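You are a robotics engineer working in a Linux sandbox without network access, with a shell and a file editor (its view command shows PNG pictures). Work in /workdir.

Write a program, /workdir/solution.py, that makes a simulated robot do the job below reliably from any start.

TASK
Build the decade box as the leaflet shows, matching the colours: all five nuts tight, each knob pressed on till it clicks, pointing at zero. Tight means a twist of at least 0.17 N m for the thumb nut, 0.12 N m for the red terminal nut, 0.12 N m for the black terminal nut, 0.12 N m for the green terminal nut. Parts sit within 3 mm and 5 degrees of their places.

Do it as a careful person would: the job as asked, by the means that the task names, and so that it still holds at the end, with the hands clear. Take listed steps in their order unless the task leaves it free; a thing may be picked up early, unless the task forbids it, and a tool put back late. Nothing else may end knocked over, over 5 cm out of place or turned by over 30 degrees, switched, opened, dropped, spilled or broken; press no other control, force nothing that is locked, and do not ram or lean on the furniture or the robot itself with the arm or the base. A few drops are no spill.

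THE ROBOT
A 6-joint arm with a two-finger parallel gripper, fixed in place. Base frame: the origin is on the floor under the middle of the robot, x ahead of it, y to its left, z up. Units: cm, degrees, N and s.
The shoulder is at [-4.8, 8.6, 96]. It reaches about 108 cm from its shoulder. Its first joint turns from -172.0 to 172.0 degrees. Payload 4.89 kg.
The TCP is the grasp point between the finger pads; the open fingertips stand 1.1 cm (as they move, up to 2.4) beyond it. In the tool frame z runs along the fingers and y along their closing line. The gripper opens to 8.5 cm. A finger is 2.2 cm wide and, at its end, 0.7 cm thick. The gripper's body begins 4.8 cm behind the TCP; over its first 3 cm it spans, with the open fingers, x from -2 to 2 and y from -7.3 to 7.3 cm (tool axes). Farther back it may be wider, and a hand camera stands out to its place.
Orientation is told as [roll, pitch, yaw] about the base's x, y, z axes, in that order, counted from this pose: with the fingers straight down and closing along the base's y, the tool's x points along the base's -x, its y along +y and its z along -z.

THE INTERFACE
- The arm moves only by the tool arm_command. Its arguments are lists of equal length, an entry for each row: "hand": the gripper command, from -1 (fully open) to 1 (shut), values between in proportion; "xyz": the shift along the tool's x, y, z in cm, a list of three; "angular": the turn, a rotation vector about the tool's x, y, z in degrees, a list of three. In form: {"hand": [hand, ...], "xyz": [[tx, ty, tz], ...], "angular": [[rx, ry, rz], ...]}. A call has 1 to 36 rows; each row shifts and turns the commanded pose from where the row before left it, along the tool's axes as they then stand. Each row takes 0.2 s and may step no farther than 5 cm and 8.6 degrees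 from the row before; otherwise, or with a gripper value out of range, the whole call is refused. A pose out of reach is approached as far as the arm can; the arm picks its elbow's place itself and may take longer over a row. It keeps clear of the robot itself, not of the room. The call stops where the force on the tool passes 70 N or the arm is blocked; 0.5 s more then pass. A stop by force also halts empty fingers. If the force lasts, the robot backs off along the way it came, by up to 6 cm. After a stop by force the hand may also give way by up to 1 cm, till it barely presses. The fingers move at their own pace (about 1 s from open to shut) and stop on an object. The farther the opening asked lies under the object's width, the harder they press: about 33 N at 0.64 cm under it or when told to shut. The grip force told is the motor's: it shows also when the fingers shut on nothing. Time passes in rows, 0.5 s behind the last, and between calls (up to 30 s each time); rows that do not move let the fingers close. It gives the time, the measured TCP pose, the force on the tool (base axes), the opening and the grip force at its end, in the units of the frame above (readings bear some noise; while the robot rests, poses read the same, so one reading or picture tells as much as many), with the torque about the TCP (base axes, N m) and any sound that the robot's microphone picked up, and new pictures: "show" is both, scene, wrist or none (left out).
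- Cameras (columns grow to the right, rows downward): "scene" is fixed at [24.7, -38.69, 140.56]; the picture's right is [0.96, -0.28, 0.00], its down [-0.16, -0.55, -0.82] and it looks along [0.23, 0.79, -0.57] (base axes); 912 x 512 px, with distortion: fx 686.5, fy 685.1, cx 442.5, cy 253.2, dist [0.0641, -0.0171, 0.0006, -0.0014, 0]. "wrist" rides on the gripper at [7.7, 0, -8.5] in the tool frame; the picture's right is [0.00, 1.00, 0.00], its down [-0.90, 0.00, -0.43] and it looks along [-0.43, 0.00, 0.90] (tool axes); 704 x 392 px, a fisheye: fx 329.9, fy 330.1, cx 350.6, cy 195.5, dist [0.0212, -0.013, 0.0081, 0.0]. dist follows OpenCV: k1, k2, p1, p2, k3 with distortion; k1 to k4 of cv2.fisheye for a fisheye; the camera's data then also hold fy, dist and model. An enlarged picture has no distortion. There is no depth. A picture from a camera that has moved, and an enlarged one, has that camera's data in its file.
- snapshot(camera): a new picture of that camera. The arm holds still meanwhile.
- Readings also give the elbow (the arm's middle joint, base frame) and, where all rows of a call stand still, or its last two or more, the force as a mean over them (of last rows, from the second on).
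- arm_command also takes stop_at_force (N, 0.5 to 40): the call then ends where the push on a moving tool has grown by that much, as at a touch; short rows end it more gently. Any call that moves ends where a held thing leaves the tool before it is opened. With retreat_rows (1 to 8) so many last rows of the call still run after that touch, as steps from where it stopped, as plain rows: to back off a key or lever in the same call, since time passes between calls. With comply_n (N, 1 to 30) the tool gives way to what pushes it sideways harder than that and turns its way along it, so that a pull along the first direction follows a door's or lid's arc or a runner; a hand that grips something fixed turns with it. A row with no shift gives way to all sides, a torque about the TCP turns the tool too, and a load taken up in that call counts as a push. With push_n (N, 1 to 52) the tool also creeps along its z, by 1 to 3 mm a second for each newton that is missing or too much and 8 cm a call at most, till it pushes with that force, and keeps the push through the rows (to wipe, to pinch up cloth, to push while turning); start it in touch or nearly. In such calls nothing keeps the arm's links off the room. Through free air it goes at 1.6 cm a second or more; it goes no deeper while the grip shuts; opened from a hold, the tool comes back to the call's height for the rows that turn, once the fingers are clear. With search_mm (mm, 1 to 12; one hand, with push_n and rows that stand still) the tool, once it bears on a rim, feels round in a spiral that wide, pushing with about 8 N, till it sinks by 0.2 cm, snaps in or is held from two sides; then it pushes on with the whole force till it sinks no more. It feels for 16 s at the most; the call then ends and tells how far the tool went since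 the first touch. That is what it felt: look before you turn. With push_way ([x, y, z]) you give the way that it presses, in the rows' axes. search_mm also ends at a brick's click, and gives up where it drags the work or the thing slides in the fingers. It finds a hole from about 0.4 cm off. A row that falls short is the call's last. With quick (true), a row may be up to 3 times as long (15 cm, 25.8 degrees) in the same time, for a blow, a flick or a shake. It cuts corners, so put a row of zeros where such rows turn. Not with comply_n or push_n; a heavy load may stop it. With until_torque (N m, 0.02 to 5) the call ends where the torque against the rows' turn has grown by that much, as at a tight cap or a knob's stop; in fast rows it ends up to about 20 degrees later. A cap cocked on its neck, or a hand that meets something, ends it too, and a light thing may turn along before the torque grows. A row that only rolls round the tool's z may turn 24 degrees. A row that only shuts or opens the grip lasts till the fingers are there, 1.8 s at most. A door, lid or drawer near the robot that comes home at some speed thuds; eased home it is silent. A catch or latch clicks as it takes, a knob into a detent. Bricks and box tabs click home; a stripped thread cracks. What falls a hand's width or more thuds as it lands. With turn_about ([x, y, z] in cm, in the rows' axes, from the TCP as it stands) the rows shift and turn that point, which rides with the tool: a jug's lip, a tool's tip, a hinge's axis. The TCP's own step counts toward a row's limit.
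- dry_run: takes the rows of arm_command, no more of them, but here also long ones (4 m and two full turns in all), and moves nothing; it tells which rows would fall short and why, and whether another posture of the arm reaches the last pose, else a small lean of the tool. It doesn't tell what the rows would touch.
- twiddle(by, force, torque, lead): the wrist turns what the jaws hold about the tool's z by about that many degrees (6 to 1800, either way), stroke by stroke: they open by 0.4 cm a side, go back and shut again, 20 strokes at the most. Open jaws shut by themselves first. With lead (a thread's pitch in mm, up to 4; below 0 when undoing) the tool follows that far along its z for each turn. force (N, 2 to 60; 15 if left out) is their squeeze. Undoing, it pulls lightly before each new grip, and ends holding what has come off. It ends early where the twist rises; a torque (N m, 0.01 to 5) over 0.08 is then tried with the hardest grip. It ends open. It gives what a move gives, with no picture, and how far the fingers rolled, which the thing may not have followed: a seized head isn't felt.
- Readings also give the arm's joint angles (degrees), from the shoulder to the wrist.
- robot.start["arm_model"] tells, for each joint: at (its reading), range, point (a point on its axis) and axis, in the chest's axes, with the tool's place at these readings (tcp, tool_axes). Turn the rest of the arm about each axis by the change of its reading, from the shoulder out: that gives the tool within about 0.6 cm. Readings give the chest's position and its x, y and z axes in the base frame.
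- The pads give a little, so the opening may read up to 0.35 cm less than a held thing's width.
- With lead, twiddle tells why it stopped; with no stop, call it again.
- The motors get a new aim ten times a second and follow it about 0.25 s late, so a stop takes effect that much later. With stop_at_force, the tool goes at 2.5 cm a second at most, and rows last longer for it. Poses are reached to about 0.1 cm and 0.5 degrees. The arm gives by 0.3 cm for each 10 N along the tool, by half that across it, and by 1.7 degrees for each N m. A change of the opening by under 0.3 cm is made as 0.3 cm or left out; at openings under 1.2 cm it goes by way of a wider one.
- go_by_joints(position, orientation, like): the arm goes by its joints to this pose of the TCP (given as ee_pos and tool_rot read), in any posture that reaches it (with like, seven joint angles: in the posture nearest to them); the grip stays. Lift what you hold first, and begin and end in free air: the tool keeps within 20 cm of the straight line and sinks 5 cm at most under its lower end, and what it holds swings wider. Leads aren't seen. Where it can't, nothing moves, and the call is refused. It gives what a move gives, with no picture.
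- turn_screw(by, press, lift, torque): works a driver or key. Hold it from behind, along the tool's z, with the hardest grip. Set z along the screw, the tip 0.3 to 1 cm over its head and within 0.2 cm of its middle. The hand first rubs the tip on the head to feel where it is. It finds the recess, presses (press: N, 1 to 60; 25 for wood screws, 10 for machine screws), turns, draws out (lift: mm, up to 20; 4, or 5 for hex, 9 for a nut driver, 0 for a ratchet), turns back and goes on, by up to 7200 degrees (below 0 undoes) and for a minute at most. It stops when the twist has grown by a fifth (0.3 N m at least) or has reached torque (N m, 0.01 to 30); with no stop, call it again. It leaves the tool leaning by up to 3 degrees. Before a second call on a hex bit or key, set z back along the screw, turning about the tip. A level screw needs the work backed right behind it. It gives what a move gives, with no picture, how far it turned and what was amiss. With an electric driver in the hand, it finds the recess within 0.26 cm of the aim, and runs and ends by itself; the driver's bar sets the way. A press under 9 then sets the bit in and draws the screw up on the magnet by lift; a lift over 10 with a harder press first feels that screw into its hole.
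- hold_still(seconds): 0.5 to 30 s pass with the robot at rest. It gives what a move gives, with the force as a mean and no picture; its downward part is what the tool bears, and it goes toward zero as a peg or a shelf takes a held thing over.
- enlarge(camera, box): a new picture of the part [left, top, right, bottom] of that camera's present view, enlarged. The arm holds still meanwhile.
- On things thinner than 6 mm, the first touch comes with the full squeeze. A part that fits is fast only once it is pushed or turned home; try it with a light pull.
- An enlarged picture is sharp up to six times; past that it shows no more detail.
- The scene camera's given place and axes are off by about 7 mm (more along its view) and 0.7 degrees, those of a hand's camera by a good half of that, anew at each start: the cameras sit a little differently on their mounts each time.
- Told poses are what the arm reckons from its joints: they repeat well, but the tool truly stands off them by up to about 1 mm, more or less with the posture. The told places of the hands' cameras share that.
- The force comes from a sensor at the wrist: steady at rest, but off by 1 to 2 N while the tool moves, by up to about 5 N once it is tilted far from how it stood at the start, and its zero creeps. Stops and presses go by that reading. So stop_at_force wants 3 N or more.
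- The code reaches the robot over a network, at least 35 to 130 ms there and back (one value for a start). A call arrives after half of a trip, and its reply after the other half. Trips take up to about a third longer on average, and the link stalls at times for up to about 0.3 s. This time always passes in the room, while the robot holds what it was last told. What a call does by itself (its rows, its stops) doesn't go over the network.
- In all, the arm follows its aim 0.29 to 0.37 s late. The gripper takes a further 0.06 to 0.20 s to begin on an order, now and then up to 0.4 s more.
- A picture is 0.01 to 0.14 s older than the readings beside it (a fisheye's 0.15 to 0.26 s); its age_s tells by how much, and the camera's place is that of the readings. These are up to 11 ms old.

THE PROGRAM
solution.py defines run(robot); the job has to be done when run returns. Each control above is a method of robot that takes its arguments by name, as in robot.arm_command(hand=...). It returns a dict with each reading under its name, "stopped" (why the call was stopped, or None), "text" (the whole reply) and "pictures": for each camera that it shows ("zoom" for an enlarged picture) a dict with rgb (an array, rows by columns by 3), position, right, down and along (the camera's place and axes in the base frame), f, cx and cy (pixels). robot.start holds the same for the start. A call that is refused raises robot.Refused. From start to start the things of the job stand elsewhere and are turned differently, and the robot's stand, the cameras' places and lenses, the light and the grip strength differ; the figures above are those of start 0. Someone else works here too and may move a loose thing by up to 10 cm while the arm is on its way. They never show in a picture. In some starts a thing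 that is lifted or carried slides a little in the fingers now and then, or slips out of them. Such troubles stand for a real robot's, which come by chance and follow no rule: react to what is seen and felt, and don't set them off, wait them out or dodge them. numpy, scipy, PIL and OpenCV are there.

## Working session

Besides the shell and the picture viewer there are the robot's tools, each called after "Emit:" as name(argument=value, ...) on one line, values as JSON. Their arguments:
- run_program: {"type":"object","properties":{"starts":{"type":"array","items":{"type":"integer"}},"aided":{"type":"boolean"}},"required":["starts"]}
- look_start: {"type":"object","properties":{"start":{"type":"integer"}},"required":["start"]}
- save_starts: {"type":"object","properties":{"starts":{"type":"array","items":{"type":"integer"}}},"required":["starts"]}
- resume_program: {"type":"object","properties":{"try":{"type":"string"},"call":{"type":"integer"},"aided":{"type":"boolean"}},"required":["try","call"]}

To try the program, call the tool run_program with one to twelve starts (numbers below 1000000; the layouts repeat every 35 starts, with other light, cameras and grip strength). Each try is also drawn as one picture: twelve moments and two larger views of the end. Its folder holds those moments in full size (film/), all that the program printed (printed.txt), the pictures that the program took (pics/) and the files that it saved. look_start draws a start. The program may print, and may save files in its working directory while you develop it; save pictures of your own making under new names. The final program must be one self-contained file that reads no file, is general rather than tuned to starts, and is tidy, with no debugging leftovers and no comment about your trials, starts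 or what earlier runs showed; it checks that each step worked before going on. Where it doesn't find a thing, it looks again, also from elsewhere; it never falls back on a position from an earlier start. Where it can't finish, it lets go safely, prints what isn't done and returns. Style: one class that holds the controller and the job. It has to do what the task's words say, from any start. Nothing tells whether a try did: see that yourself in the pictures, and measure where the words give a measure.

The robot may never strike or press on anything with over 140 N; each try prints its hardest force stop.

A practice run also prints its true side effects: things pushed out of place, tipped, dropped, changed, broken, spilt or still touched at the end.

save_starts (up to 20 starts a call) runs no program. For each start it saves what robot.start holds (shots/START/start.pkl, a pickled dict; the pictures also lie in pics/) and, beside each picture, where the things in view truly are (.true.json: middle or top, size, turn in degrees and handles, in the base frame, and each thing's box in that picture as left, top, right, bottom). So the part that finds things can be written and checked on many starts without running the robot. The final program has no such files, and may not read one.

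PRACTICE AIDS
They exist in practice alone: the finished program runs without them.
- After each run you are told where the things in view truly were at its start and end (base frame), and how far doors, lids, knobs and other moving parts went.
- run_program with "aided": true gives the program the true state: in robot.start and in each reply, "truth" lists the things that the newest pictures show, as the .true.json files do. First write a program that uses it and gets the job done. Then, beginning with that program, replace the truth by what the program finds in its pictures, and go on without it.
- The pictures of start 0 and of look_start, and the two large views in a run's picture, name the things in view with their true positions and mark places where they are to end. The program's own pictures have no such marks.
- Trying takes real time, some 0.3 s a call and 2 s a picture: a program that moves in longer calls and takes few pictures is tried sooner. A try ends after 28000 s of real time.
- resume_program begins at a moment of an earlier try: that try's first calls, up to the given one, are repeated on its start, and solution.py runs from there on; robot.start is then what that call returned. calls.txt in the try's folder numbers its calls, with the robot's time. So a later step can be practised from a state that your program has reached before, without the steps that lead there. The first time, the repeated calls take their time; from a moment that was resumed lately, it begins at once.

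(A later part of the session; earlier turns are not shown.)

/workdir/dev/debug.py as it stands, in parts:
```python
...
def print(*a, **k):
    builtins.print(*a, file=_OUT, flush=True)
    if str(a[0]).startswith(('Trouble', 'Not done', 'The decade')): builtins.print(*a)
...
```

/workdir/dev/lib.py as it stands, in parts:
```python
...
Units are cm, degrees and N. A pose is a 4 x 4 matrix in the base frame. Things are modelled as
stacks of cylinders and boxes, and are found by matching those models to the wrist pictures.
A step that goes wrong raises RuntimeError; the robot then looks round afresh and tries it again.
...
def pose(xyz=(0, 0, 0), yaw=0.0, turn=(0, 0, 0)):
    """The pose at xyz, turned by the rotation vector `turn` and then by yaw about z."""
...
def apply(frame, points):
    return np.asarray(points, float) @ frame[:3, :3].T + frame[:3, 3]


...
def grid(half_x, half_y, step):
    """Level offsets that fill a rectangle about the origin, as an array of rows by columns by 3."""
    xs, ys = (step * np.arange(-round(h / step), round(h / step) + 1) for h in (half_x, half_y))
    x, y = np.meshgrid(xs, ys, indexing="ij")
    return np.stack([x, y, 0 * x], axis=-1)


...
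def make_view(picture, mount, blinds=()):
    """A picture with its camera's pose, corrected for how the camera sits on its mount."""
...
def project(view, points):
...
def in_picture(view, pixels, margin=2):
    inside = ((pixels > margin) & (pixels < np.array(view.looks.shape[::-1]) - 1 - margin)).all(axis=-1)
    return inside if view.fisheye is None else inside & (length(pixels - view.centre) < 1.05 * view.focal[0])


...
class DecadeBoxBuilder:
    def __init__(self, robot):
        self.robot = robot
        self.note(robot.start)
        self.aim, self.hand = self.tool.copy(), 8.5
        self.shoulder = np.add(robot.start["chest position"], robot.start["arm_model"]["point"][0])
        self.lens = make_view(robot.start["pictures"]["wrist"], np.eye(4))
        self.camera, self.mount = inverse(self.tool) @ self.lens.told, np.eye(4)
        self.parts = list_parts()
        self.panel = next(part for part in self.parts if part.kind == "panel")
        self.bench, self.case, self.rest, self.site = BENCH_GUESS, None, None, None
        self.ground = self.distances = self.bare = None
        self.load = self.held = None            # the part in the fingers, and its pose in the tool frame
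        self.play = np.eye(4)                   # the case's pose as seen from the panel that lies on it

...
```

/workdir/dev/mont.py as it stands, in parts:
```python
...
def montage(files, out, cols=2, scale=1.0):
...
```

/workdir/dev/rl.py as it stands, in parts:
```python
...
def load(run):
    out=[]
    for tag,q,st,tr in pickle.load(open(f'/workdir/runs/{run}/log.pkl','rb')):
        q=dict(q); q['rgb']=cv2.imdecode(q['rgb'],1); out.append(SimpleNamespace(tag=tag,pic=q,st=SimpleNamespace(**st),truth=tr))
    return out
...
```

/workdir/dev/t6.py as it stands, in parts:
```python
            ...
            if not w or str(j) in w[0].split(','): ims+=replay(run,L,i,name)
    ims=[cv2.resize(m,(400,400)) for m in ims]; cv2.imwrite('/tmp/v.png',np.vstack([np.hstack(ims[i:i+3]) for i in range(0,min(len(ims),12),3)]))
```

```bash
cd /workdir; cat > dev/_a.py <<'E'
import pickle,glob,sys
for d in sorted(glob.glob('/workdir/runs/018_*')+glob.glob('/workdir/runs/019_*')+glob.glob('/workdir/runs/020_*')):
    try: calls=pickle.load(open(d+'/calls.pkl','rb'))
    except Exception as e: print(d,'none'); continue
    last=None
    for n,name,tag,k,r in calls:
        ks=[x for x in r if 'leant' in x or 'hardest' in x or 'out of reach' in x]
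        if ks:
            s=[(x,r[x]) for x in ks if 'hardest' not in x or r[x]!=last]
            for x in ks:
                if 'hardest' in x: last=r[x]
            if s: print(d[-12:],n,name,tag,r['ee_pos'],r['tool_rot'],'elbow',r.get('elbow'),'J',r.get('joint angles'),[(a[:40],str(b)[:60]) for a,b in s])
E
python3 dev/_a.py | cut -c1-420 | head -50
```

```text
/018_start16 21 arm_command pick [75.24, 73.64, 80.03] [-0.9, 60.7, -170.8] elbow [34.82, 31.11, 99.1] J [46.2, 85.8, 0.0, 27.6, 168.5, 120.8, -159.9] [('the forearm leant on something, up to 37', ''), ('hardest press of base, trunk or arm so f', '37 N')]
/018_start16 22 arm_command pick [75.27, 73.66, 80.22] [-1.3, 61.1, -171.0] elbow [34.9, 31.09, 99.12] J [46.2, 85.8, 0.0, 27.5, 169.1, 120.7, -160.1] [('the forearm leant on something, up to 44', ''), ('hardest press of base, trunk or arm so f', '44 N')]
/018_start16 23 arm_command pick [75.19, 73.72, 80.1] [-1.5, 60.8, -171.0] elbow [34.9, 31.0, 99.3] J [46.1, 85.6, 0.0, 28.0, 169.0, 120.4, -160.0] [('the forearm leant on something, up to 44', '')]
/018_start16 24 arm_command  [75.18, 73.63, 79.98] [-1.0, 60.7, -171.0] elbow [34.81, 31.11, 99.11] J [46.2, 85.8, 0.0, 27.7, 168.7, 120.9, -159.9] [('the forearm leant on something, up to 43', '')]
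/018_start16 25 arm_command  [75.33, 73.35, 84.4] [0.0, 60.1, -170.2] elbow [34.6, 30.69, 103.09] J [46.1, 80.3, 0.0, 31.8, 166.6, 120.9, -159.9] [('the forearm leant on something, up to 37', '')]
/018_start16 37 arm_command pick [75.21, 73.98, 79.62] [-0.4, 60.4, -170.3] elbow [34.8, 31.2, 98.41] J [46.3, 86.7, 0.0, 25.9, 167.5, 120.9, -159.9] [('the forearm leant on something, up to 27', '')]
/018_start16 38 arm_command pick [75.16, 74.02, 79.67] [-0.4, 60.7, -170.2] elbow [34.79, 31.2, 98.3] J [46.4, 86.8, 0.0, 25.8, 167.8, 121.0, -160.1] [('the forearm leant on something, up to 27', '')]
/018_start16 39 arm_command pick [75.17, 74.06, 79.74] [-0.6, 60.8, -170.4] elbow [34.7, 31.19, 98.4] J [46.4, 86.7, 0.0, 26.0, 168.0, 121.0, -160.0] [('the forearm leant on something, up to 22', '')]
/018_start16 40 arm_command  [75.22, 74.07, 79.76] [-0.8, 61.0, -170.6] elbow [34.71, 31.19, 98.32] J [46.4, 86.9, 0.0, 25.7, 168.1, 121.0, -160.1] [('the forearm leant on something, up to 6 ', '')]
/018_start16 41 arm_command  [75.32, 73.8, 84.44] [0.0, 59.9, -169.9] elbow [34.5, 30.8, 102.7] J [46.2, 81.0, 0.0, 30.3, 165.6, 120.7, -159.9] [('the forearm leant on something, up to 6 ', '')]
/018_start16 55 arm_command pick [75.15, 74.2, 79.45] [0.0, 60.6, -170.0] elbow [34.71, 31.28, 97.89] J [46.5, 87.5, 0.0, 24.6, 167.1, 121.2, -160.0] [('the forearm leant on something, up to 20', '')]
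/018_start16 56 arm_command pick [75.14, 74.19, 79.46] [0.2, 60.6, -169.8] elbow [34.71, 31.3, 97.8] J [46.5, 87.5, 0.0, 24.6, 167.1, 121.3, -160.1] [('the forearm leant on something, up to 20', '')]
/018_start16 57 arm_command put_down [53.32, 64.13, 87.61] [0.1, 60.7, 178.9] elbow [24.2, 29.1, 121.21] J [56.8, 53.7, 0.0, 83.0, 180.1, 137.7, -141.9] [('the forearm leant on something, up to 18', '')]
/020_start11 6 arm_command find_panel [21.39, 23.68, 103.98] [0.1, 0.0, 54.8] elbow [-15.6, -11.0, 130.89] J [28.6, -34.8, 0.0, 128.8, 94.0, 89.9, -26.2] [('out of reach, approached as far as the a', "row 16 (row 16: the arm would meet the robot's body; short b")]
/020_start11 7 arm_command find_panel [20.31, 8.49, 103.87] [0.2, -0.1, 35.2] elbow [-28.1, 15.61, 116.0] J [-23.5, -61.9, 0.0, 134.0, 71.9, 89.8, -58.7] [('out of reach, approached as far as the a', "row 6 (row 6: the arm would meet the robot's body; short by ")]
/020_start11 8 arm_command find_panel [20.1, 8.55, 103.9] [0.1, 0.0, 35.2] elbow [-28.3, 15.39, 115.8] J [-23.1, -62.2, 0.0, 134.0, 71.7, 90.0, -58.3] [('out of reach, approached as far as the a', "row 3 (row 3: the arm would meet the robot's body; short by ")]
/020_start11 9 arm_command calibrate [15.7, 20.56, 103.89] [0.0, 0.0, 38.9] elbow [-21.3, -14.2, 125.42] J [28.7, -46.3, 0.0, 132.3, 86.0, 90.0, -10.1] [('out of reach, approached as far as the a', "row 6 (row 6: the arm would meet the robot's body; short by ")]
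/020_start16 23 arm_command pick [75.1, 73.44, 79.29] [0.0, -40.1, -2.0] elbow [35.2, 30.91, 94.91] J [45.7, 91.4, 0.0, 1.6, 122.6, 118.5, 40.0] [('out of reach, approached as far as the a', 'row 7 (row 7: joint 3 at its end (1 is at the shoulder); sho')]
```

Emit:
save_starts(starts=[35,36,37,38,39,40,41,42,43,44,45,46,47,48,49,50,51,52,53,54])

```text
shots/35: start.pkl, pics/000_scene.true.json, pics/000_wrist.true.json
shots/36: start.pkl, pics/000_scene.true.json, pics/000_wrist.true.json
shots/37: start.pkl, pics/000_scene.true.json, pics/000_wrist.true.json
shots/38: start.pkl, pics/000_scene.true.json, pics/000_wrist.true.json
shots/39: start.pkl, pics/000_scene.true.json, pics/000_wrist.true.json
shots/40: start.pkl, pics/000_scene.true.json, pics/000_wrist.true.json
shots/41: start.pkl, pics/000_scene.true.json, pics/000_wrist.true.json
shots/42: start.pkl, pics/000_scene.true.json, pics/000_wrist.true.json
shots/43: start.pkl, pics/000_scene.true.json, pics/000_wrist.true.json
shots/44: start.pkl, pics/000_scene.true.json, pics/000_wrist.true.json
shots/45: start.pkl, pics/000_scene.true.json, pics/000_wrist.true.json
shots/46: start.pkl, pics/000_scene.true.json, pics/000_wrist.true.json
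shots/47: start.pkl, pics/000_scene.true.json, pics/000_wrist.true.json
shots/48: start.pkl, pics/000_scene.true.json, pics/000_wrist.true.json
shots/49: start.pkl, pics/000_scene.true.json, pics/000_wrist.true.json
shots/50: start.pkl, pics/000_scene.true.json, pics/000_wrist.true.json
shots/51: start.pkl, pics/000_scene.true.json, pics/000_wrist.true.json
shots/52: start.pkl, pics/000_scene.true.json, pics/000_wrist.true.json
shots/53: start.pkl, pics/000_scene.true.json, pics/000_wrist.true.json
shots/54: start.pkl, pics/000_scene.true.json, pics/000_wrist.true.json
```

```bash
cd /workdir; cat dev/mat_data.py; ls -la /tmp/m1.pkl /tmp/m2.pkl; ls shots | tr '\n' ' '; cat dev/mont.py
```

```text
# true mat colour for each logged picture (from the bare map), with a small copy of the picture
from rl import *
import glob
out=[]
for run in sys.argv[2:]:
    L=load(run); tags=[e.tag for e in L]
    if 'survey' not in tags: continue
    try: b=resurvey(run,L,tags.index('survey'))
    except RuntimeError as x: print(run,x); continue
    far=ndimage.distance_transform_edt(b.bare)>3; pts=b.ground[far]
    for i,e in enumerate(L):
        if e.tag in('measure_load','measure_case','seen_at_place','confirm'): continue
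        v=view(e); px=project(v,pts); ok=in_picture(v,px)
        if ok.sum()>20:
            bb=builder(run,e); sc=[(case_shape(),b.case),(panel_shape(),b.panel.pose)]+v.blinds
            ok[ok]=~np.isfinite(cast(sc,v.frame[:3,3],rays_to(v,pts[ok]))[1])
        rgb=e.pic['rgb']; c=np.median(rgb[px[ok,1].astype(int),px[ok,0].astype(int)],axis=0) if ok.sum()>20 else None
        out.append((run,i,e.tag,c,cv2.GaussianBlur(rgb.astype(np.float32),(0,0),0.6)[::4,::4].astype(np.float16)))
pickle.dump(out,open(sys.argv[1],'wb'))
-rw-r--r-- 1 agent agent 112167055 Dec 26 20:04 /tmp/m1.pkl
-rw-r--r-- 1 agent agent 114413730 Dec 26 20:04 /tmp/m2.pkl
0 1 10 11 12 13 14 15 16 17 18 19 2 3 35 36 37 38 39 4 40 41 42 43 44 45 46 47 48 49 5 50 51 52 53 54 6 7 8 9 import cv2, numpy as np, sys
def montage(files, out, cols=2, scale=1.0):
    ims=[cv2.imread(f) if isinstance(f,str) else f for f in files]
    h=max(i.shape[0] for i in ims); w=max(i.shape[1] for i in ims)
    rows=(len(ims)+cols-1)//cols
    M=np.zeros((rows*h,cols*w,3),np.uint8)
    for k,i in enumerate(ims):
        r,c=divmod(k,cols); M[r*h:r*h+i.shape[0],c*w:c*w+i.shape[1]]=i
    if scale!=1: M=cv2.resize(M,None,fx=scale,fy=scale,interpolation=cv2.INTER_AREA)
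    cv2.imwrite(out,M)
if __name__=='__main__':
    montage(sys.argv[4:],sys.argv[1],int(sys.argv[2]),float(sys.argv[3]))
```

```bash
cd /workdir/dev; cat > _a.py <<'E'
from rl import *
ims=[]
for k in list(range(20))+list(range(35,55)):
    s=pickle.load(open(f'/workdir/shots/{k}/start.pkl','rb')); im=s['pictures']['wrist']['rgb'][...,::-1].copy()
    cv2.putText(im,str(k),(10,50),0,1.6,(0,255,255),3); ims.append(im)
montage(ims,'/tmp/v.png',6,0.4)
E
python3 _a.py
```

```text
(no output)
```

View /tmp/v.png

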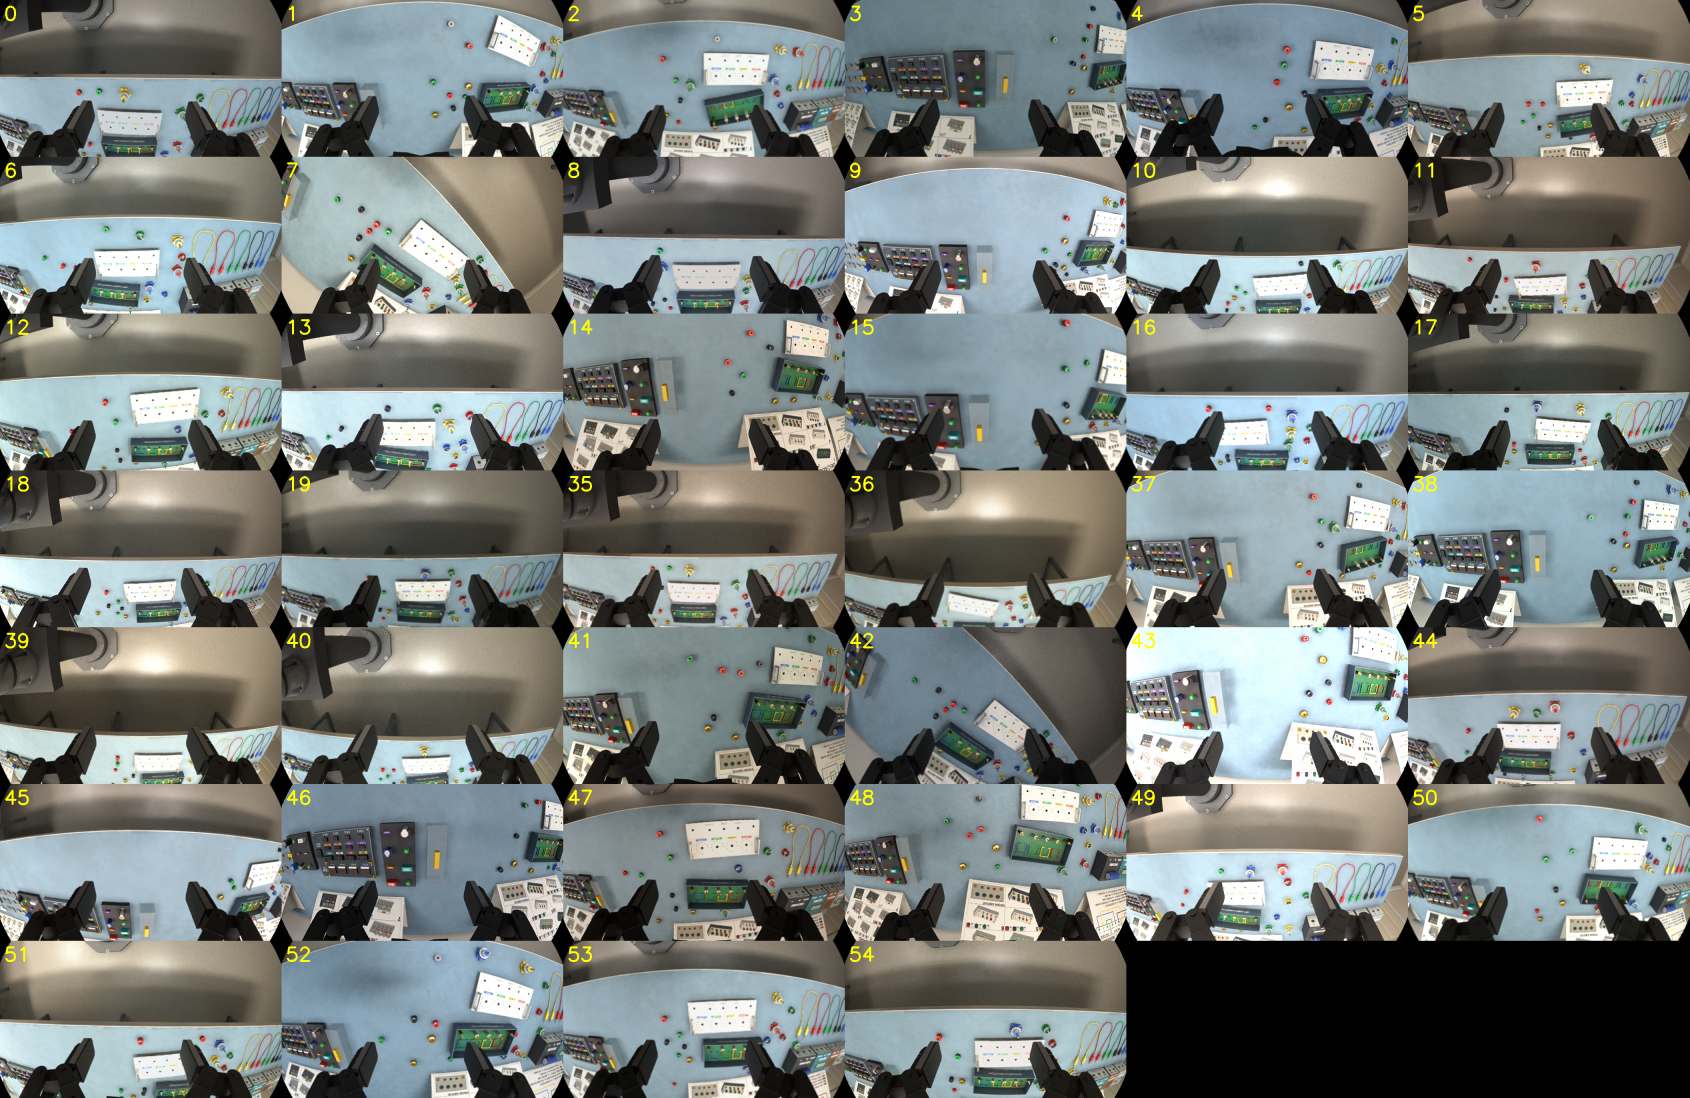

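Emit:
save_starts(starts=[70,71,72,73,74,75,76,77,78,79,80,81,82,83,84,85,86,87,88,89])

```text
shots/70: start.pkl, pics/000_scene.true.json, pics/000_wrist.true.json
shots/71: start.pkl, pics/000_scene.true.json, pics/000_wrist.true.json
shots/72: start.pkl, pics/000_scene.true.json, pics/000_wrist.true.json
shots/73: start.pkl, pics/000_scene.true.json, pics/000_wrist.true.json
shots/74: start.pkl, pics/000_scene.true.json, pics/000_wrist.true.json
shots/75: start.pkl, pics/000_scene.true.json, pics/000_wrist.true.json
shots/76: start.pkl, pics/000_scene.true.json, pics/000_wrist.true.json
shots/77: start.pkl, pics/000_scene.true.json, pics/000_wrist.true.json
shots/78: start.pkl, pics/000_scene.true.json, pics/000_wrist.true.json
shots/79: start.pkl, pics/000_scene.true.json, pics/000_wrist.true.json
shots/80: start.pkl, pics/000_scene.true.json, pics/000_wrist.true.json
shots/81: start.pkl, pics/000_scene.true.json, pics/000_wrist.true.json
shots/82: start.pkl, pics/000_scene.true.json, pics/000_wrist.true.json
shots/83: start.pkl, pics/000_scene.true.json, pics/000_wrist.true.json
shots/84: start.pkl, pics/000_scene.true.json, pics/000_wrist.true.json
shots/85: start.pkl, pics/000_scene.true.json, pics/000_wrist.true.json
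shots/86: start.pkl, pics/000_scene.true.json, pics/000_wrist.true.json
shots/87: start.pkl, pics/000_scene.true.json, pics/000_wrist.true.json
shots/88: start.pkl, pics/000_scene.true.json, pics/000_wrist.true.json
shots/89: start.pkl, pics/000_scene.true.json, pics/000_wrist.true.json
```

Emit:
save_starts(starts=[105,106,107,108,109,110,111,112,113,114,115,116,117,118,119,120,121,122,123,124])

```text
shots/105: start.pkl, pics/000_scene.true.json, pics/000_wrist.true.json
shots/106: start.pkl, pics/000_scene.true.json, pics/000_wrist.true.json
shots/107: start.pkl, pics/000_scene.true.json, pics/000_wrist.true.json
shots/108: start.pkl, pics/000_scene.true.json, pics/000_wrist.true.json
shots/109: start.pkl, pics/000_scene.true.json, pics/000_wrist.true.json
shots/110: start.pkl, pics/000_scene.true.json, pics/000_wrist.true.json
shots/111: start.pkl, pics/000_scene.true.json, pics/000_wrist.true.json
shots/112: start.pkl, pics/000_scene.true.json, pics/000_wrist.true.json
shots/113: start.pkl, pics/000_scene.true.json, pics/000_wrist.true.json
shots/114: start.pkl, pics/000_scene.true.json, pics/000_wrist.true.json
shots/115: start.pkl, pics/000_scene.true.json, pics/000_wrist.true.json
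shots/116: start.pkl, pics/000_scene.true.json, pics/000_wrist.true.json
shots/117: start.pkl, pics/000_scene.true.json, pics/000_wrist.true.json
shots/118: start.pkl, pics/000_scene.true.json, pics/000_wrist.true.json
shots/119: start.pkl, pics/000_scene.true.json, pics/000_wrist.true.json
shots/120: start.pkl, pics/000_scene.true.json, pics/000_wrist.true.json
shots/121: start.pkl, pics/000_scene.true.json, pics/000_wrist.true.json
shots/122: start.pkl, pics/000_scene.true.json, pics/000_wrist.true.json
shots/123: start.pkl, pics/000_scene.true.json, pics/000_wrist.true.json
shots/124: start.pkl, pics/000_scene.true.json, pics/000_wrist.true.json
```

```bash
cd /workdir/dev; cat > _a.py <<'E'
from rl import *
ims=[]
for k in list(range(70,90))+list(range(105,125)):
    s=pickle.load(open(f'/workdir/shots/{k}/start.pkl','rb')); im=s['pictures']['wrist']['rgb'][...,::-1].copy()
    cv2.putText(im,str(k),(10,50),0,1.6,(0,255,255),3); ims.append(im)
montage(ims,'/tmp/v.png',6,0.4)
for k in (43,9,36,39,13,3,42):
    s=pickle.load(open(f'/workdir/shots/{k}/start.pkl','rb')); im=s['pictures']['wrist']['rgb']
    print(k,s['ee_pos'],s['chest position'],im[100:140,280:380].reshape(-1,3).mean(0), [x for x in s['pictures']['wrist'] if x!='rgb'])
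E
python3 _a.py | cut -c1-250
```

```text
43 [55.74, 5.78, 103.85] [-0.01, -0.01, 96.0] [225.611 253.044 254.13 ] ['position', 'right', 'down', 'along', 'f', 'cx', 'cy', 'fy', 'dist', 'model', 'age_s']
9 [48.14, -13.96, 106.77] [0.0, -0.02, 96.0] [168.365 190.177 206.495] ['position', 'right', 'down', 'along', 'f', 'cx', 'cy', 'fy', 'dist', 'model', 'age_s']
36 [14.42, 42.23, 105.19] [0.02, 0.0, 95.99] [180.935 170.138 149.791] ['position', 'right', 'down', 'along', 'f', 'cx', 'cy', 'fy', 'dist', 'model', 'age_s']
39 [11.54, 42.18, 108.15] [0.01, 0.0, 96.0] [169.011 157.85  137.825] ['position', 'right', 'down', 'along', 'f', 'cx', 'cy', 'fy', 'dist', 'model', 'age_s']
13 [19.47, 53.61, 99.37] [0.0, 0.01, 96.0] [96.455 96.122 90.142] ['position', 'right', 'down', 'along', 'f', 'cx', 'cy', 'fy', 'dist', 'model', 'age_s']
3 [56.03, -0.39, 107.61] [-0.01, 0.01, 96.01] [ 87.033 101.079 106.334] ['position', 'right', 'down', 'along', 'f', 'cx', 'cy', 'fy', 'dist', 'model', 'age_s']
42 [43.62, -18.24, 106.09] [0.0, -0.01, 96.01] [109.469 128.497 141.851] ['position', 'right', 'down', 'along', 'f', 'cx', 'cy', 'fy', 'dist', 'model', 'age_s']
```

View /tmp/v.png

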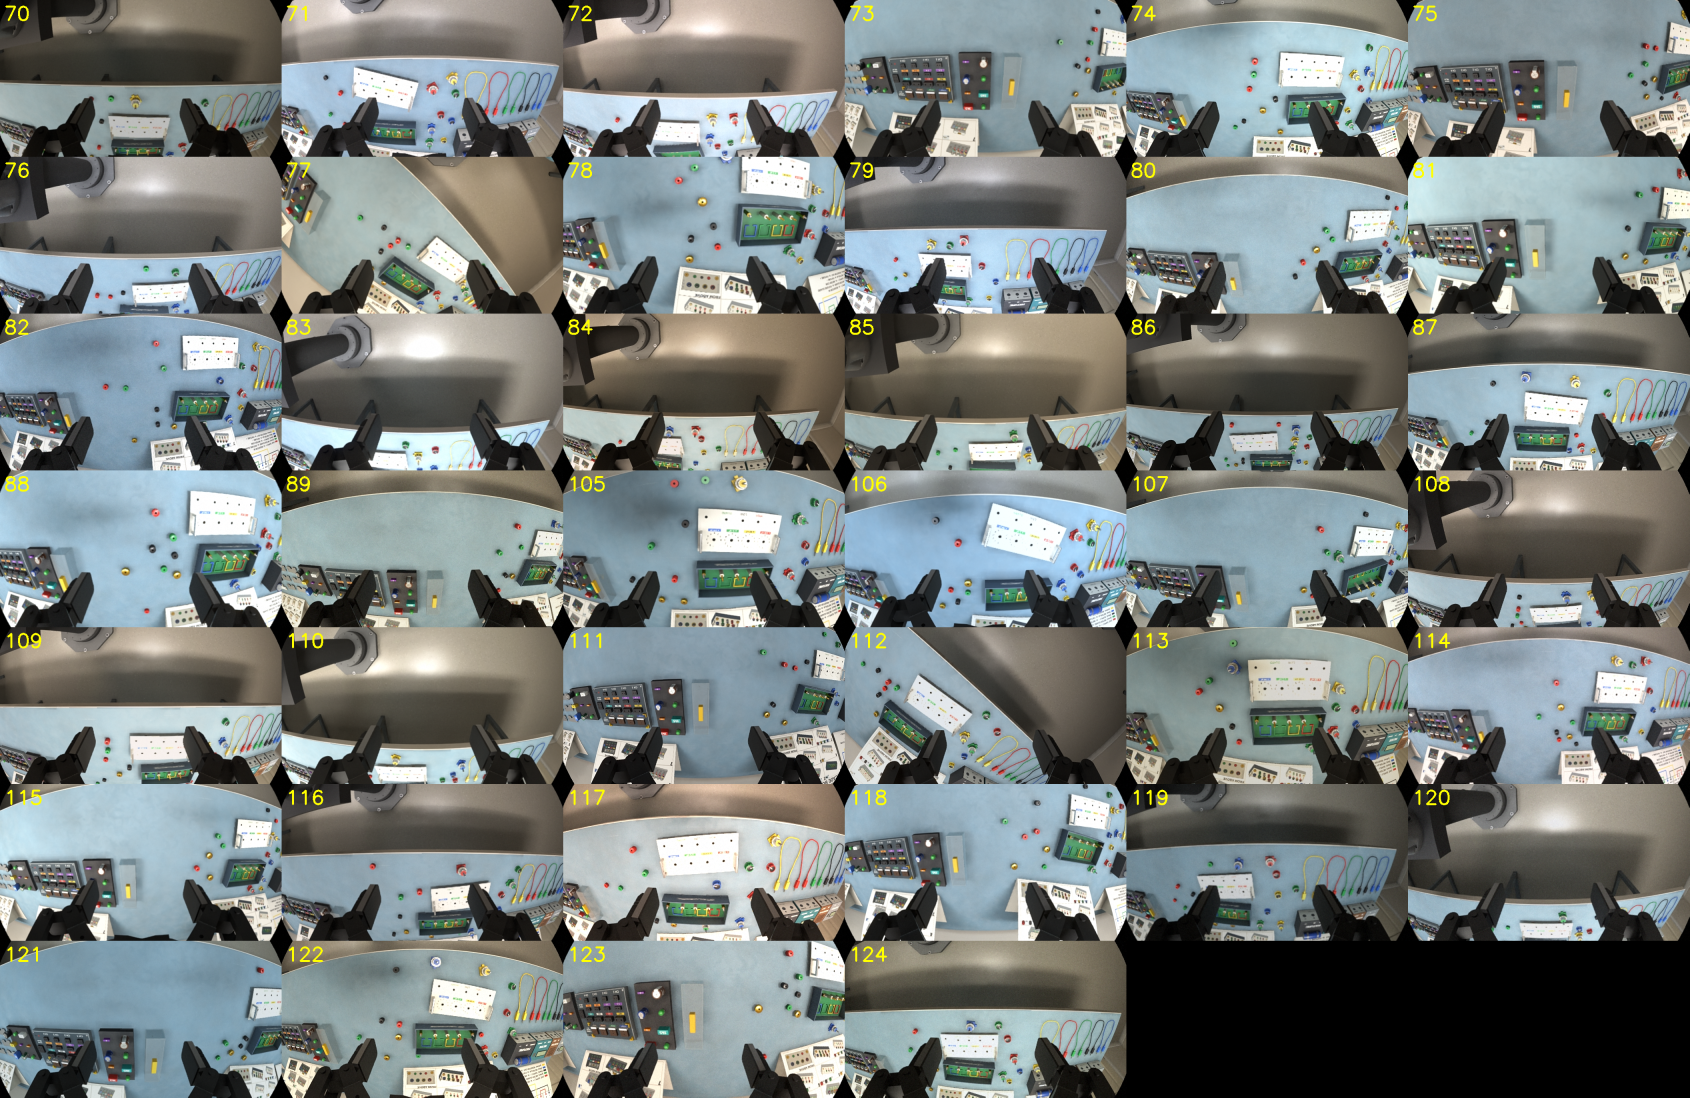

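```bash
cd /workdir/dev; python3 - <<'E'
import json
t=json.load(open('/workdir/shots/43/pics/000_wrist.true.json'))
print(type(t)); 
for x in (t if isinstance(t,list) else t[list(t)[0]])[:40]: print(str(x)[:230])
E
cp ../shots/43/pics/000_wrist.png /tmp/a.png; python3 mont.py /tmp/v.png 2 1.0 ../shots/43/pics/000_wrist.png ../shots/117/pics/000_wrist.png ../shots/72/pics/000_wrist.png ../shots/83/pics/000_wrist.png ../shots/113/pics/000_wrist.png ../shots/106/pics/000_wrist.png
```

```text
<class 'dict'>Traceback (most recent call last):
  File "<stdin>", line 4, in <module>
TypeError: 'float' object is not subscriptable
```

View /tmp/v.png

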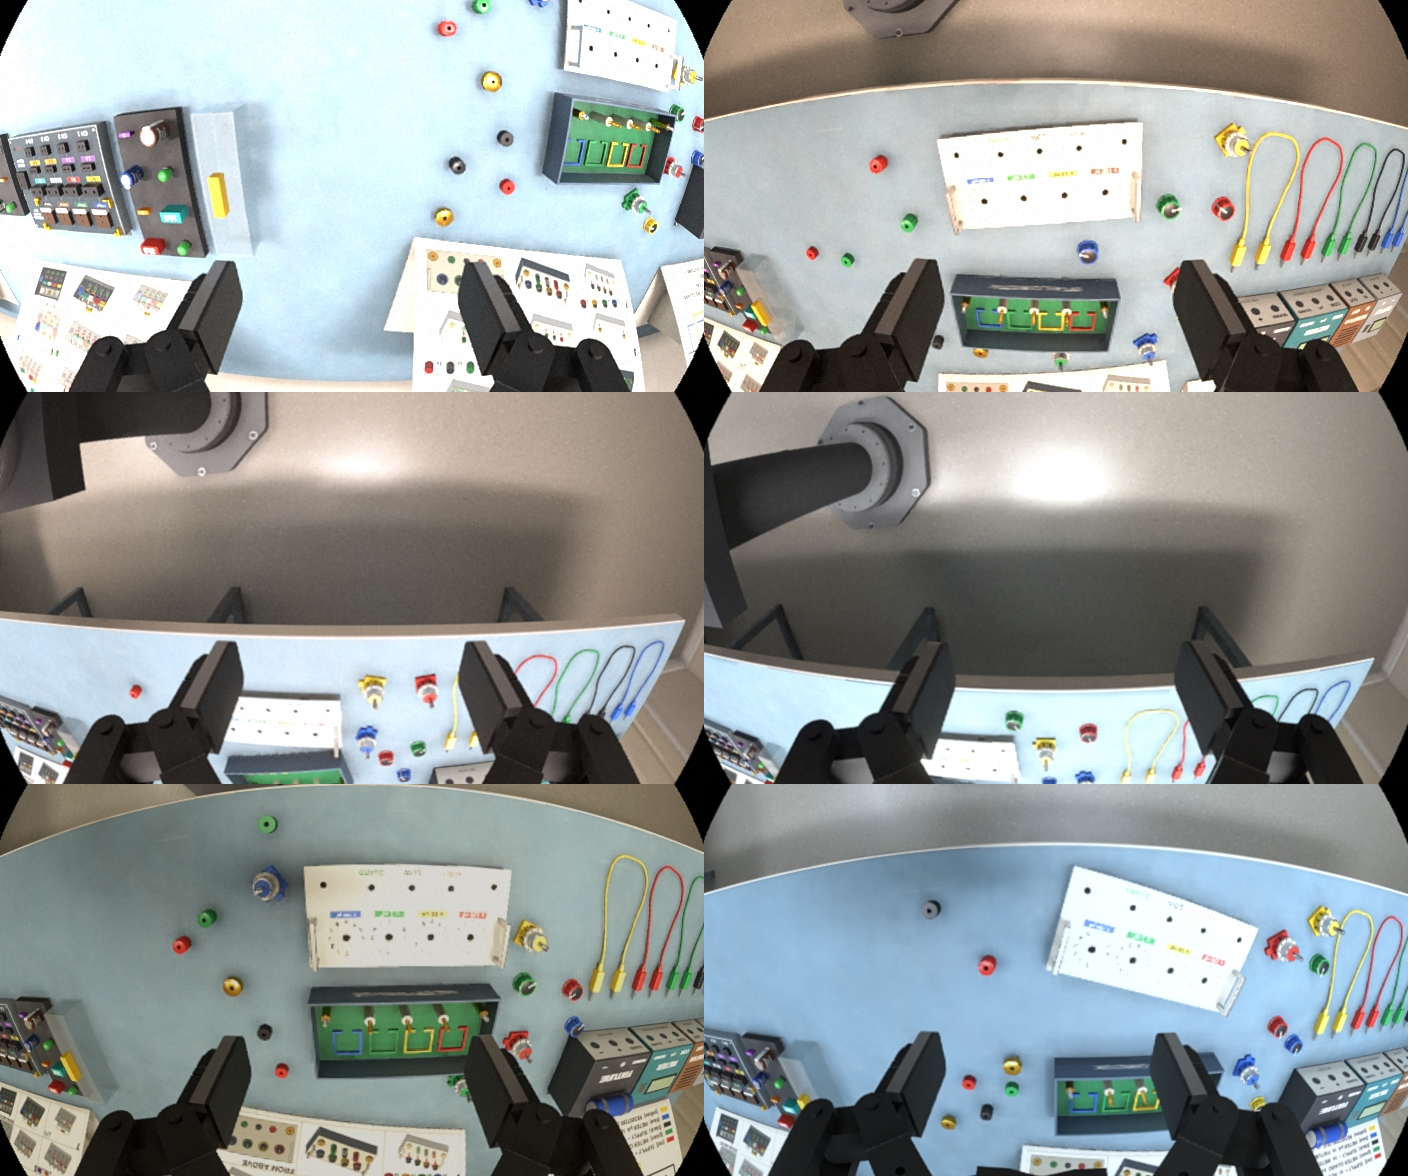

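```bash
cd /workdir/dev; python3 - <<'E'
import json
t=json.load(open('/workdir/shots/43/pics/000_wrist.true.json'))
for k,v in t.items(): print(k,str(v)[:300])
for x in t['things']: print(x['name'],x.get('centre'),x.get('yaw'),x.get('box'))
E
```

```text
time_s 0.0
things [{'name': 'steel case', 'centre': [56.4, 42.8, 77.3], 'size': [22.0, 11.2, 6.7], 'yaw': -89.0, 'tilt': 0, 'foot_top_z': [74.0, 80.7], 'box': [536, 86, 682, 188]}, {'name': 'red switch deck', 'centre': [59.7, 59.8, 76.7], 'size': [3.0, 3.7, 5.3], 'yaw': -1.0, 'tilt': 0, 'foot_top_z': [74.0, 79.3], 'b
steel case [56.4, 42.8, 77.3] -89.0 [536, 86, 682, 188]
red switch deck [59.7, 59.8, 76.7] -1.0 [662, 156, 688, 178]
yellow switch deck [44.2, 58.1, 76.7] 161.0 [667, 57, 706, 95]
green switch deck [66.4, 52.4, 76.7] 33.0 [621, 187, 651, 216]
blue switch deck [38.8, 27.9, 76.7] 125.0 [517, -30, 567, 14]
dial panel [42.1, 42.8, 76.8] -89.0 [542, -28, 694, 102]
red terminal collar [64.2, 26.7, 74.6] 52.0 [499, 179, 515, 196]
black terminal collar [57.6, 25.1, 74.6] -43.0 [497, 130, 514, 147]
green terminal collar [32.2, 28.0, 74.6] -117.0 [525, -70, 551, -46]
thumb nut [50.6, 22.1, 74.8] 80.0 [480, 70, 503, 93]
thumb nut [68.4, 18.1, 74.8] -141.0 [434, 207, 453, 227]
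red terminal nut [45.0, 16.3, 75.0] -28.0 [437, 19, 458, 38]
black terminal nut [61.2, 18.8, 75.0] 170.0 [449, 157, 467, 176]
green terminal nut [41.9, 20.2, 75.0] -101.0 [469, -5, 494, 16]
red pointer knob [51.5, 67.0, 74.9] -148.0 [690, 114, 707, 134]
yellow pointer knob [71.4, 60.8, 74.9] 178.0 [642, 216, 658, 235]
```

```bash
cd /workdir/dev; cat > shots.py <<'E'
from rl import *
import json
KS=list(range(20))+list(range(35,55))+list(range(70,90))+list(range(105,125))
def shot(k):
    s=pickle.load(open(f'/workdir/shots/{k}/start.pkl','rb')); T=json.load(open(f'/workdir/shots/{k}/pics/000_wrist.true.json'))['things']
    return s,T
def pose_of(t): return pose([*t['centre'][:2],t['foot_top_z'][0]],t['yaw'])
E
cat > _a.py <<'E'
from shots import *
for k in KS:
    s,T=shot(k); v=make_view(s['pictures']['wrist'],np.eye(4)); rgb=s['pictures']['wrist']['rgb']
    P=next((t for t in T if t['name']=='dial panel'),None)
    if P is None: continue
    P=pose_of(P)
    def col(pts,q=None):
        px=project(v,pts); ok=in_picture(v,px); c=rgb[px[ok,1].astype(int),px[ok,0].astype(int)].astype(float); c=c[c[:,1]>70]
        return np.median(c,axis=0) if len(c)>10 else np.full(3,np.nan)
    w=col(apply(P,grid(8,4,.3).reshape(-1,3)+[0,0,.2]))
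    g=grid(25,6,.5).reshape(-1,3); g=g[abs(g[:,0])>14]; m=col(apply(P,g-[0,0,1.4]))
    d=np.log(w/m)
    print(k,m.round(),'t %.2f u %.2f'%(np.log(m[2]/m[0]),np.log(m[1]/m[0])),w.round(),d.round(2),'tint %.2f'%np.hypot(d[0]-d[1],d[2]-d[1]))
E
python3 _a.py
```

```text
0 [155. 180. 191.] t 0.21 u 0.15 [207. 213. 216.] [0.29 0.17 0.12] tint 0.13
1 [153. 179. 192.] t 0.23 u 0.16 [253. 254. 249.] [0.5  0.35 0.26] tint 0.18
2 [142. 165. 177.] t 0.22 u 0.15 [244. 247. 243.] [0.54 0.4  0.32] tint 0.16
3 [113. 134. 141.] t 0.22 u 0.17 [219. 217. 205.] [0.66 0.48 0.37] tint 0.21
4 [123. 146. 163.] t 0.28 u 0.17 [228. 226. 222.] [0.62 0.44 0.31] tint 0.22
5 [158. 178. 186.] t 0.16 u 0.12 [253. 254. 248.] [0.47 0.36 0.29] tint 0.13
6 [176. 209. 224.] t 0.24 u 0.17 [255. 255. 255.] [0.37 0.2  0.13] tint 0.19
7 [178. 198. 197.] t 0.10 u 0.11 [255. 255. 254.] [0.36 0.25 0.25] tint 0.11
8 [177. 196. 204.] t 0.14 u 0.10 [216. 211. 208.] [0.2  0.07 0.02] tint 0.14
9 [185. 209. 226.] t 0.20 u 0.12 [255. 255. 255.] [0.32 0.2  0.12] tint 0.14
10 [195. 225. 234.] t 0.18 u 0.14 [255. 255. 254.] [0.27 0.13 0.08] tint 0.15
11 [178. 192. 194.] t 0.09 u 0.08 [246. 243. 241.] [0.32 0.24 0.22] tint 0.09
12 [180. 211. 217.] t 0.19 u 0.16 [255. 255. 253.] [0.35 0.19 0.15] tint 0.16
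13 [203. 232. 240.] t 0.17 u 0.13 [255. 253. 245.] [0.23 0.09 0.02] tint 0.16
14 [138. 153. 155.] t 0.12 u 0.10 [246. 232. 210.] [0.58 0.42 0.3 ] tint 0.20
15 [146. 169. 178.] t 0.20 u 0.15 [255. 255. 248.] [0.56 0.41 0.33] tint 0.17
16 [176. 211. 235.] t 0.29 u 0.18 [255. 255. 255.] [0.37 0.19 0.08] tint 0.21
17 [167. 194. 201.] t 0.19 u 0.15 [255. 255. 252.] [0.42 0.27 0.23] tint 0.16
18 [192. 216. 222.] t 0.15 u 0.12 [254. 252. 250.] [0.28 0.15 0.12] tint 0.13
19 [138. 161. 169.] t 0.20 u 0.15 [239. 238. 227.] [0.55 0.39 0.3 ] tint 0.19
35 [182. 198. 198.] t 0.08 u 0.08 [243. 235. 231.] [0.29 0.17 0.15] tint 0.12
36 [197. 218. 217.] t 0.10 u 0.10 [244. 245. 242.] [0.21 0.12 0.11] tint 0.10
37 [167. 187. 196.] t 0.16 u 0.11 [255. 255. 254.] [0.42 0.31 0.26] tint 0.12
38 [145. 172. 184.] t 0.24 u 0.17 [254. 255. 251.] [0.56 0.39 0.31] tint 0.19
39 [211. 230. 227.] t 0.07 u 0.09 [255. 255. 250.] [0.19 0.1  0.1 ] tint 0.09
40 [192. 221. 231.] t 0.18 u 0.14 [255. 255. 255.] [0.28 0.14 0.1 ] tint 0.15
41 [115. 127. 126.] t 0.09 u 0.10 [203. 194. 171.] [0.57 0.42 0.31] tint 0.19
42 [109. 127. 141.] t 0.26 u 0.15 [209. 202. 196.] [0.65 0.46 0.33] tint 0.23
43 [228. 254. 255.] t 0.11 u 0.11 [255. 255. 255.] [0.11 0.   0.  ] tint 0.11
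44 [162. 182. 193.] t 0.18 u 0.12 [245. 242. 242.] [0.41 0.28 0.23] tint 0.14
45 [174. 195. 206.] t 0.17 u 0.11 [255. 255. 254.] [0.38 0.27 0.21] tint 0.13
46 [123. 142. 157.] t 0.24 u 0.14 [232. 228. 223.] [0.64 0.47 0.35] tint 0.20
47 [130. 141. 144.] t 0.10 u 0.08 [225. 219. 206.] [0.55 0.44 0.36] tint 0.14
48 [153. 170. 176.] t 0.14 u 0.11 [255. 251. 240.] [0.51 0.39 0.31] tint 0.14
49 [207. 233. 245.] t 0.17 u 0.12 [255. 255. 255.] [0.21 0.09 0.04] tint 0.13
50 [166. 193. 203.] t 0.20 u 0.15 [255. 255. 255.] [0.43 0.28 0.23] tint 0.16
51 [178. 203. 207.] t 0.15 u 0.13 [239. 242. 242.] [0.29 0.18 0.16] tint 0.12
52 [149. 176. 195.] t 0.27 u 0.17 [255. 254. 254.] [0.54 0.37 0.26] tint 0.20
53 [155. 175. 184.] t 0.17 u 0.12 [247. 246. 244.] [0.47 0.34 0.28] tint 0.14
54 [170. 194. 201.] t 0.17 u 0.13 [238. 234. 230.] [0.34 0.19 0.13] tint 0.16
70 [142. 160. 161.] t 0.13 u 0.12 [188. 188. 186.] [0.28 0.16 0.14] tint 0.12
71 [170. 197. 222.] t 0.27 u 0.15 [255. 255. 255.] [0.41 0.26 0.14] tint 0.19
72 [215. 234. 250.] t 0.15 u 0.08 [255. 255. 255.] [0.17 0.09 0.02] tint 0.11
73 [141. 161. 167.] t 0.17 u 0.13 [248. 246. 238.] [0.56 0.42 0.35] tint 0.16
74 [179. 210. 220.] t 0.21 u 0.16 [255. 255. 255.] [0.35 0.19 0.15] tint 0.17
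75 [134. 148. 154.] t 0.14 u 0.10 [242. 234. 221.] [0.59 0.46 0.36] tint 0.16
76 [169. 200. 224.] t 0.28 u 0.17 [251. 254. 254.] [0.4  0.24 0.13] tint 0.19
77 [175. 190. 185.] t 0.06 u 0.08 [255. 255. 253.] [0.38 0.29 0.31] tint 0.08
78 [160. 188. 202.] t 0.23 u 0.16 [255. 255. 255.] [0.47 0.3  0.23] tint 0.18
79 [183. 217. 244.] t 0.29 u 0.17 [253. 253. 254.] [0.32 0.15 0.04] tint 0.20
80 [168. 195. 206.] t 0.20 u 0.15 [250. 254. 254.] [0.4  0.26 0.21] tint 0.14
81 [133. 157. 162.] t 0.20 u 0.17 [254. 252. 233.] [0.65 0.47 0.36] tint 0.21
82 [141. 170. 192.] t 0.31 u 0.19 [255. 255. 254.] [0.59 0.41 0.28] tint 0.23
83 [225. 253. 254.] t 0.12 u 0.12 [255. 255. 255.] [0.13 0.01 0.  ] tint 0.12
84 [199. 210. 204.] t 0.02 u 0.05 [245. 235. 229.] [0.21 0.11 0.12] tint 0.10
85 [175. 197. 197.] t 0.12 u 0.12 [255. 255. 254.] [0.38 0.26 0.25] tint 0.12
86 [147. 169. 176.] t 0.18 u 0.14 [214. 215. 216.] [0.38 0.24 0.2 ] tint 0.14
87 [170. 199. 214.] t 0.23 u 0.16 [255. 255. 255.] [0.41 0.25 0.18] tint 0.17
88 [172. 203. 220.] t 0.25 u 0.17 [255. 255. 255.] [0.39 0.23 0.15] tint 0.18
89 [163. 183. 181.] t 0.10 u 0.12 [242. 241. 231.] [0.4  0.28 0.24] tint 0.12
105 [135. 158. 168.] t 0.22 u 0.16 [255. 255. 254.] [0.64 0.48 0.41] tint 0.17
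106 [142. 176. 205.] t 0.37 u 0.21 [248. 255. 255.] [0.56 0.37 0.22] tint 0.24
107 [149. 177. 190.] t 0.24 u 0.17 [251. 255. 253.] [0.52 0.37 0.29] tint 0.18
108 [164. 185. 195.] t 0.17 u 0.12 [245. 245. 244.] [0.4  0.28 0.22] tint 0.13
109 [192. 213. 219.] t 0.13 u 0.10 [247. 241. 237.] [0.25 0.12 0.08] tint 0.14
110 [194. 224. 233.] t 0.18 u 0.14 [255. 255. 255.] [0.27 0.13 0.09] tint 0.15
111 [124. 145. 159.] t 0.25 u 0.16 [237. 234. 225.] [0.65 0.48 0.35] tint 0.21
112 [152. 174. 186.] t 0.20 u 0.14 [227. 231. 235.] [0.4  0.28 0.23] tint 0.13
113 [134. 148. 143.] t 0.06 u 0.09 [215. 212. 206.] [0.47 0.36 0.37] tint 0.11
114 [170. 192. 211.] t 0.22 u 0.12 [255. 255. 253.] [0.41 0.28 0.18] tint 0.16
115 [151. 177. 189.] t 0.22 u 0.16 [255. 255. 254.] [0.52 0.37 0.3 ] tint 0.17
116 [149. 170. 181.] t 0.19 u 0.13 [254. 249. 240.] [0.53 0.38 0.28] tint 0.18
117 [204. 211. 211.] t 0.03 u 0.03 [255. 255. 254.] [0.22 0.19 0.19] tint 0.03
118 [163. 191. 207.] t 0.24 u 0.16 [255. 255. 255.] [0.45 0.29 0.21] tint 0.18
119 [121. 145. 158.] t 0.27 u 0.18 [200. 202. 203.] [0.5  0.33 0.25] tint 0.19
120 [178. 206. 219.] t 0.21 u 0.15 [236. 236. 238.] [0.28 0.14 0.08] tint 0.16
121 [128. 160. 177.] t 0.32 u 0.22 [218. 226. 229.] [0.53 0.35 0.26] tint 0.21
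122 [152. 168. 169.] t 0.11 u 0.10 [255. 255. 247.] [0.52 0.42 0.38] tint 0.11
123 [175. 191. 195.] t 0.11 u 0.09 [255. 255. 254.] [0.38 0.29 0.26] tint 0.09
124 [175. 202. 205.] t 0.16 u 0.14 [237. 242. 244.] [0.3  0.18 0.17] tint 0.12
```

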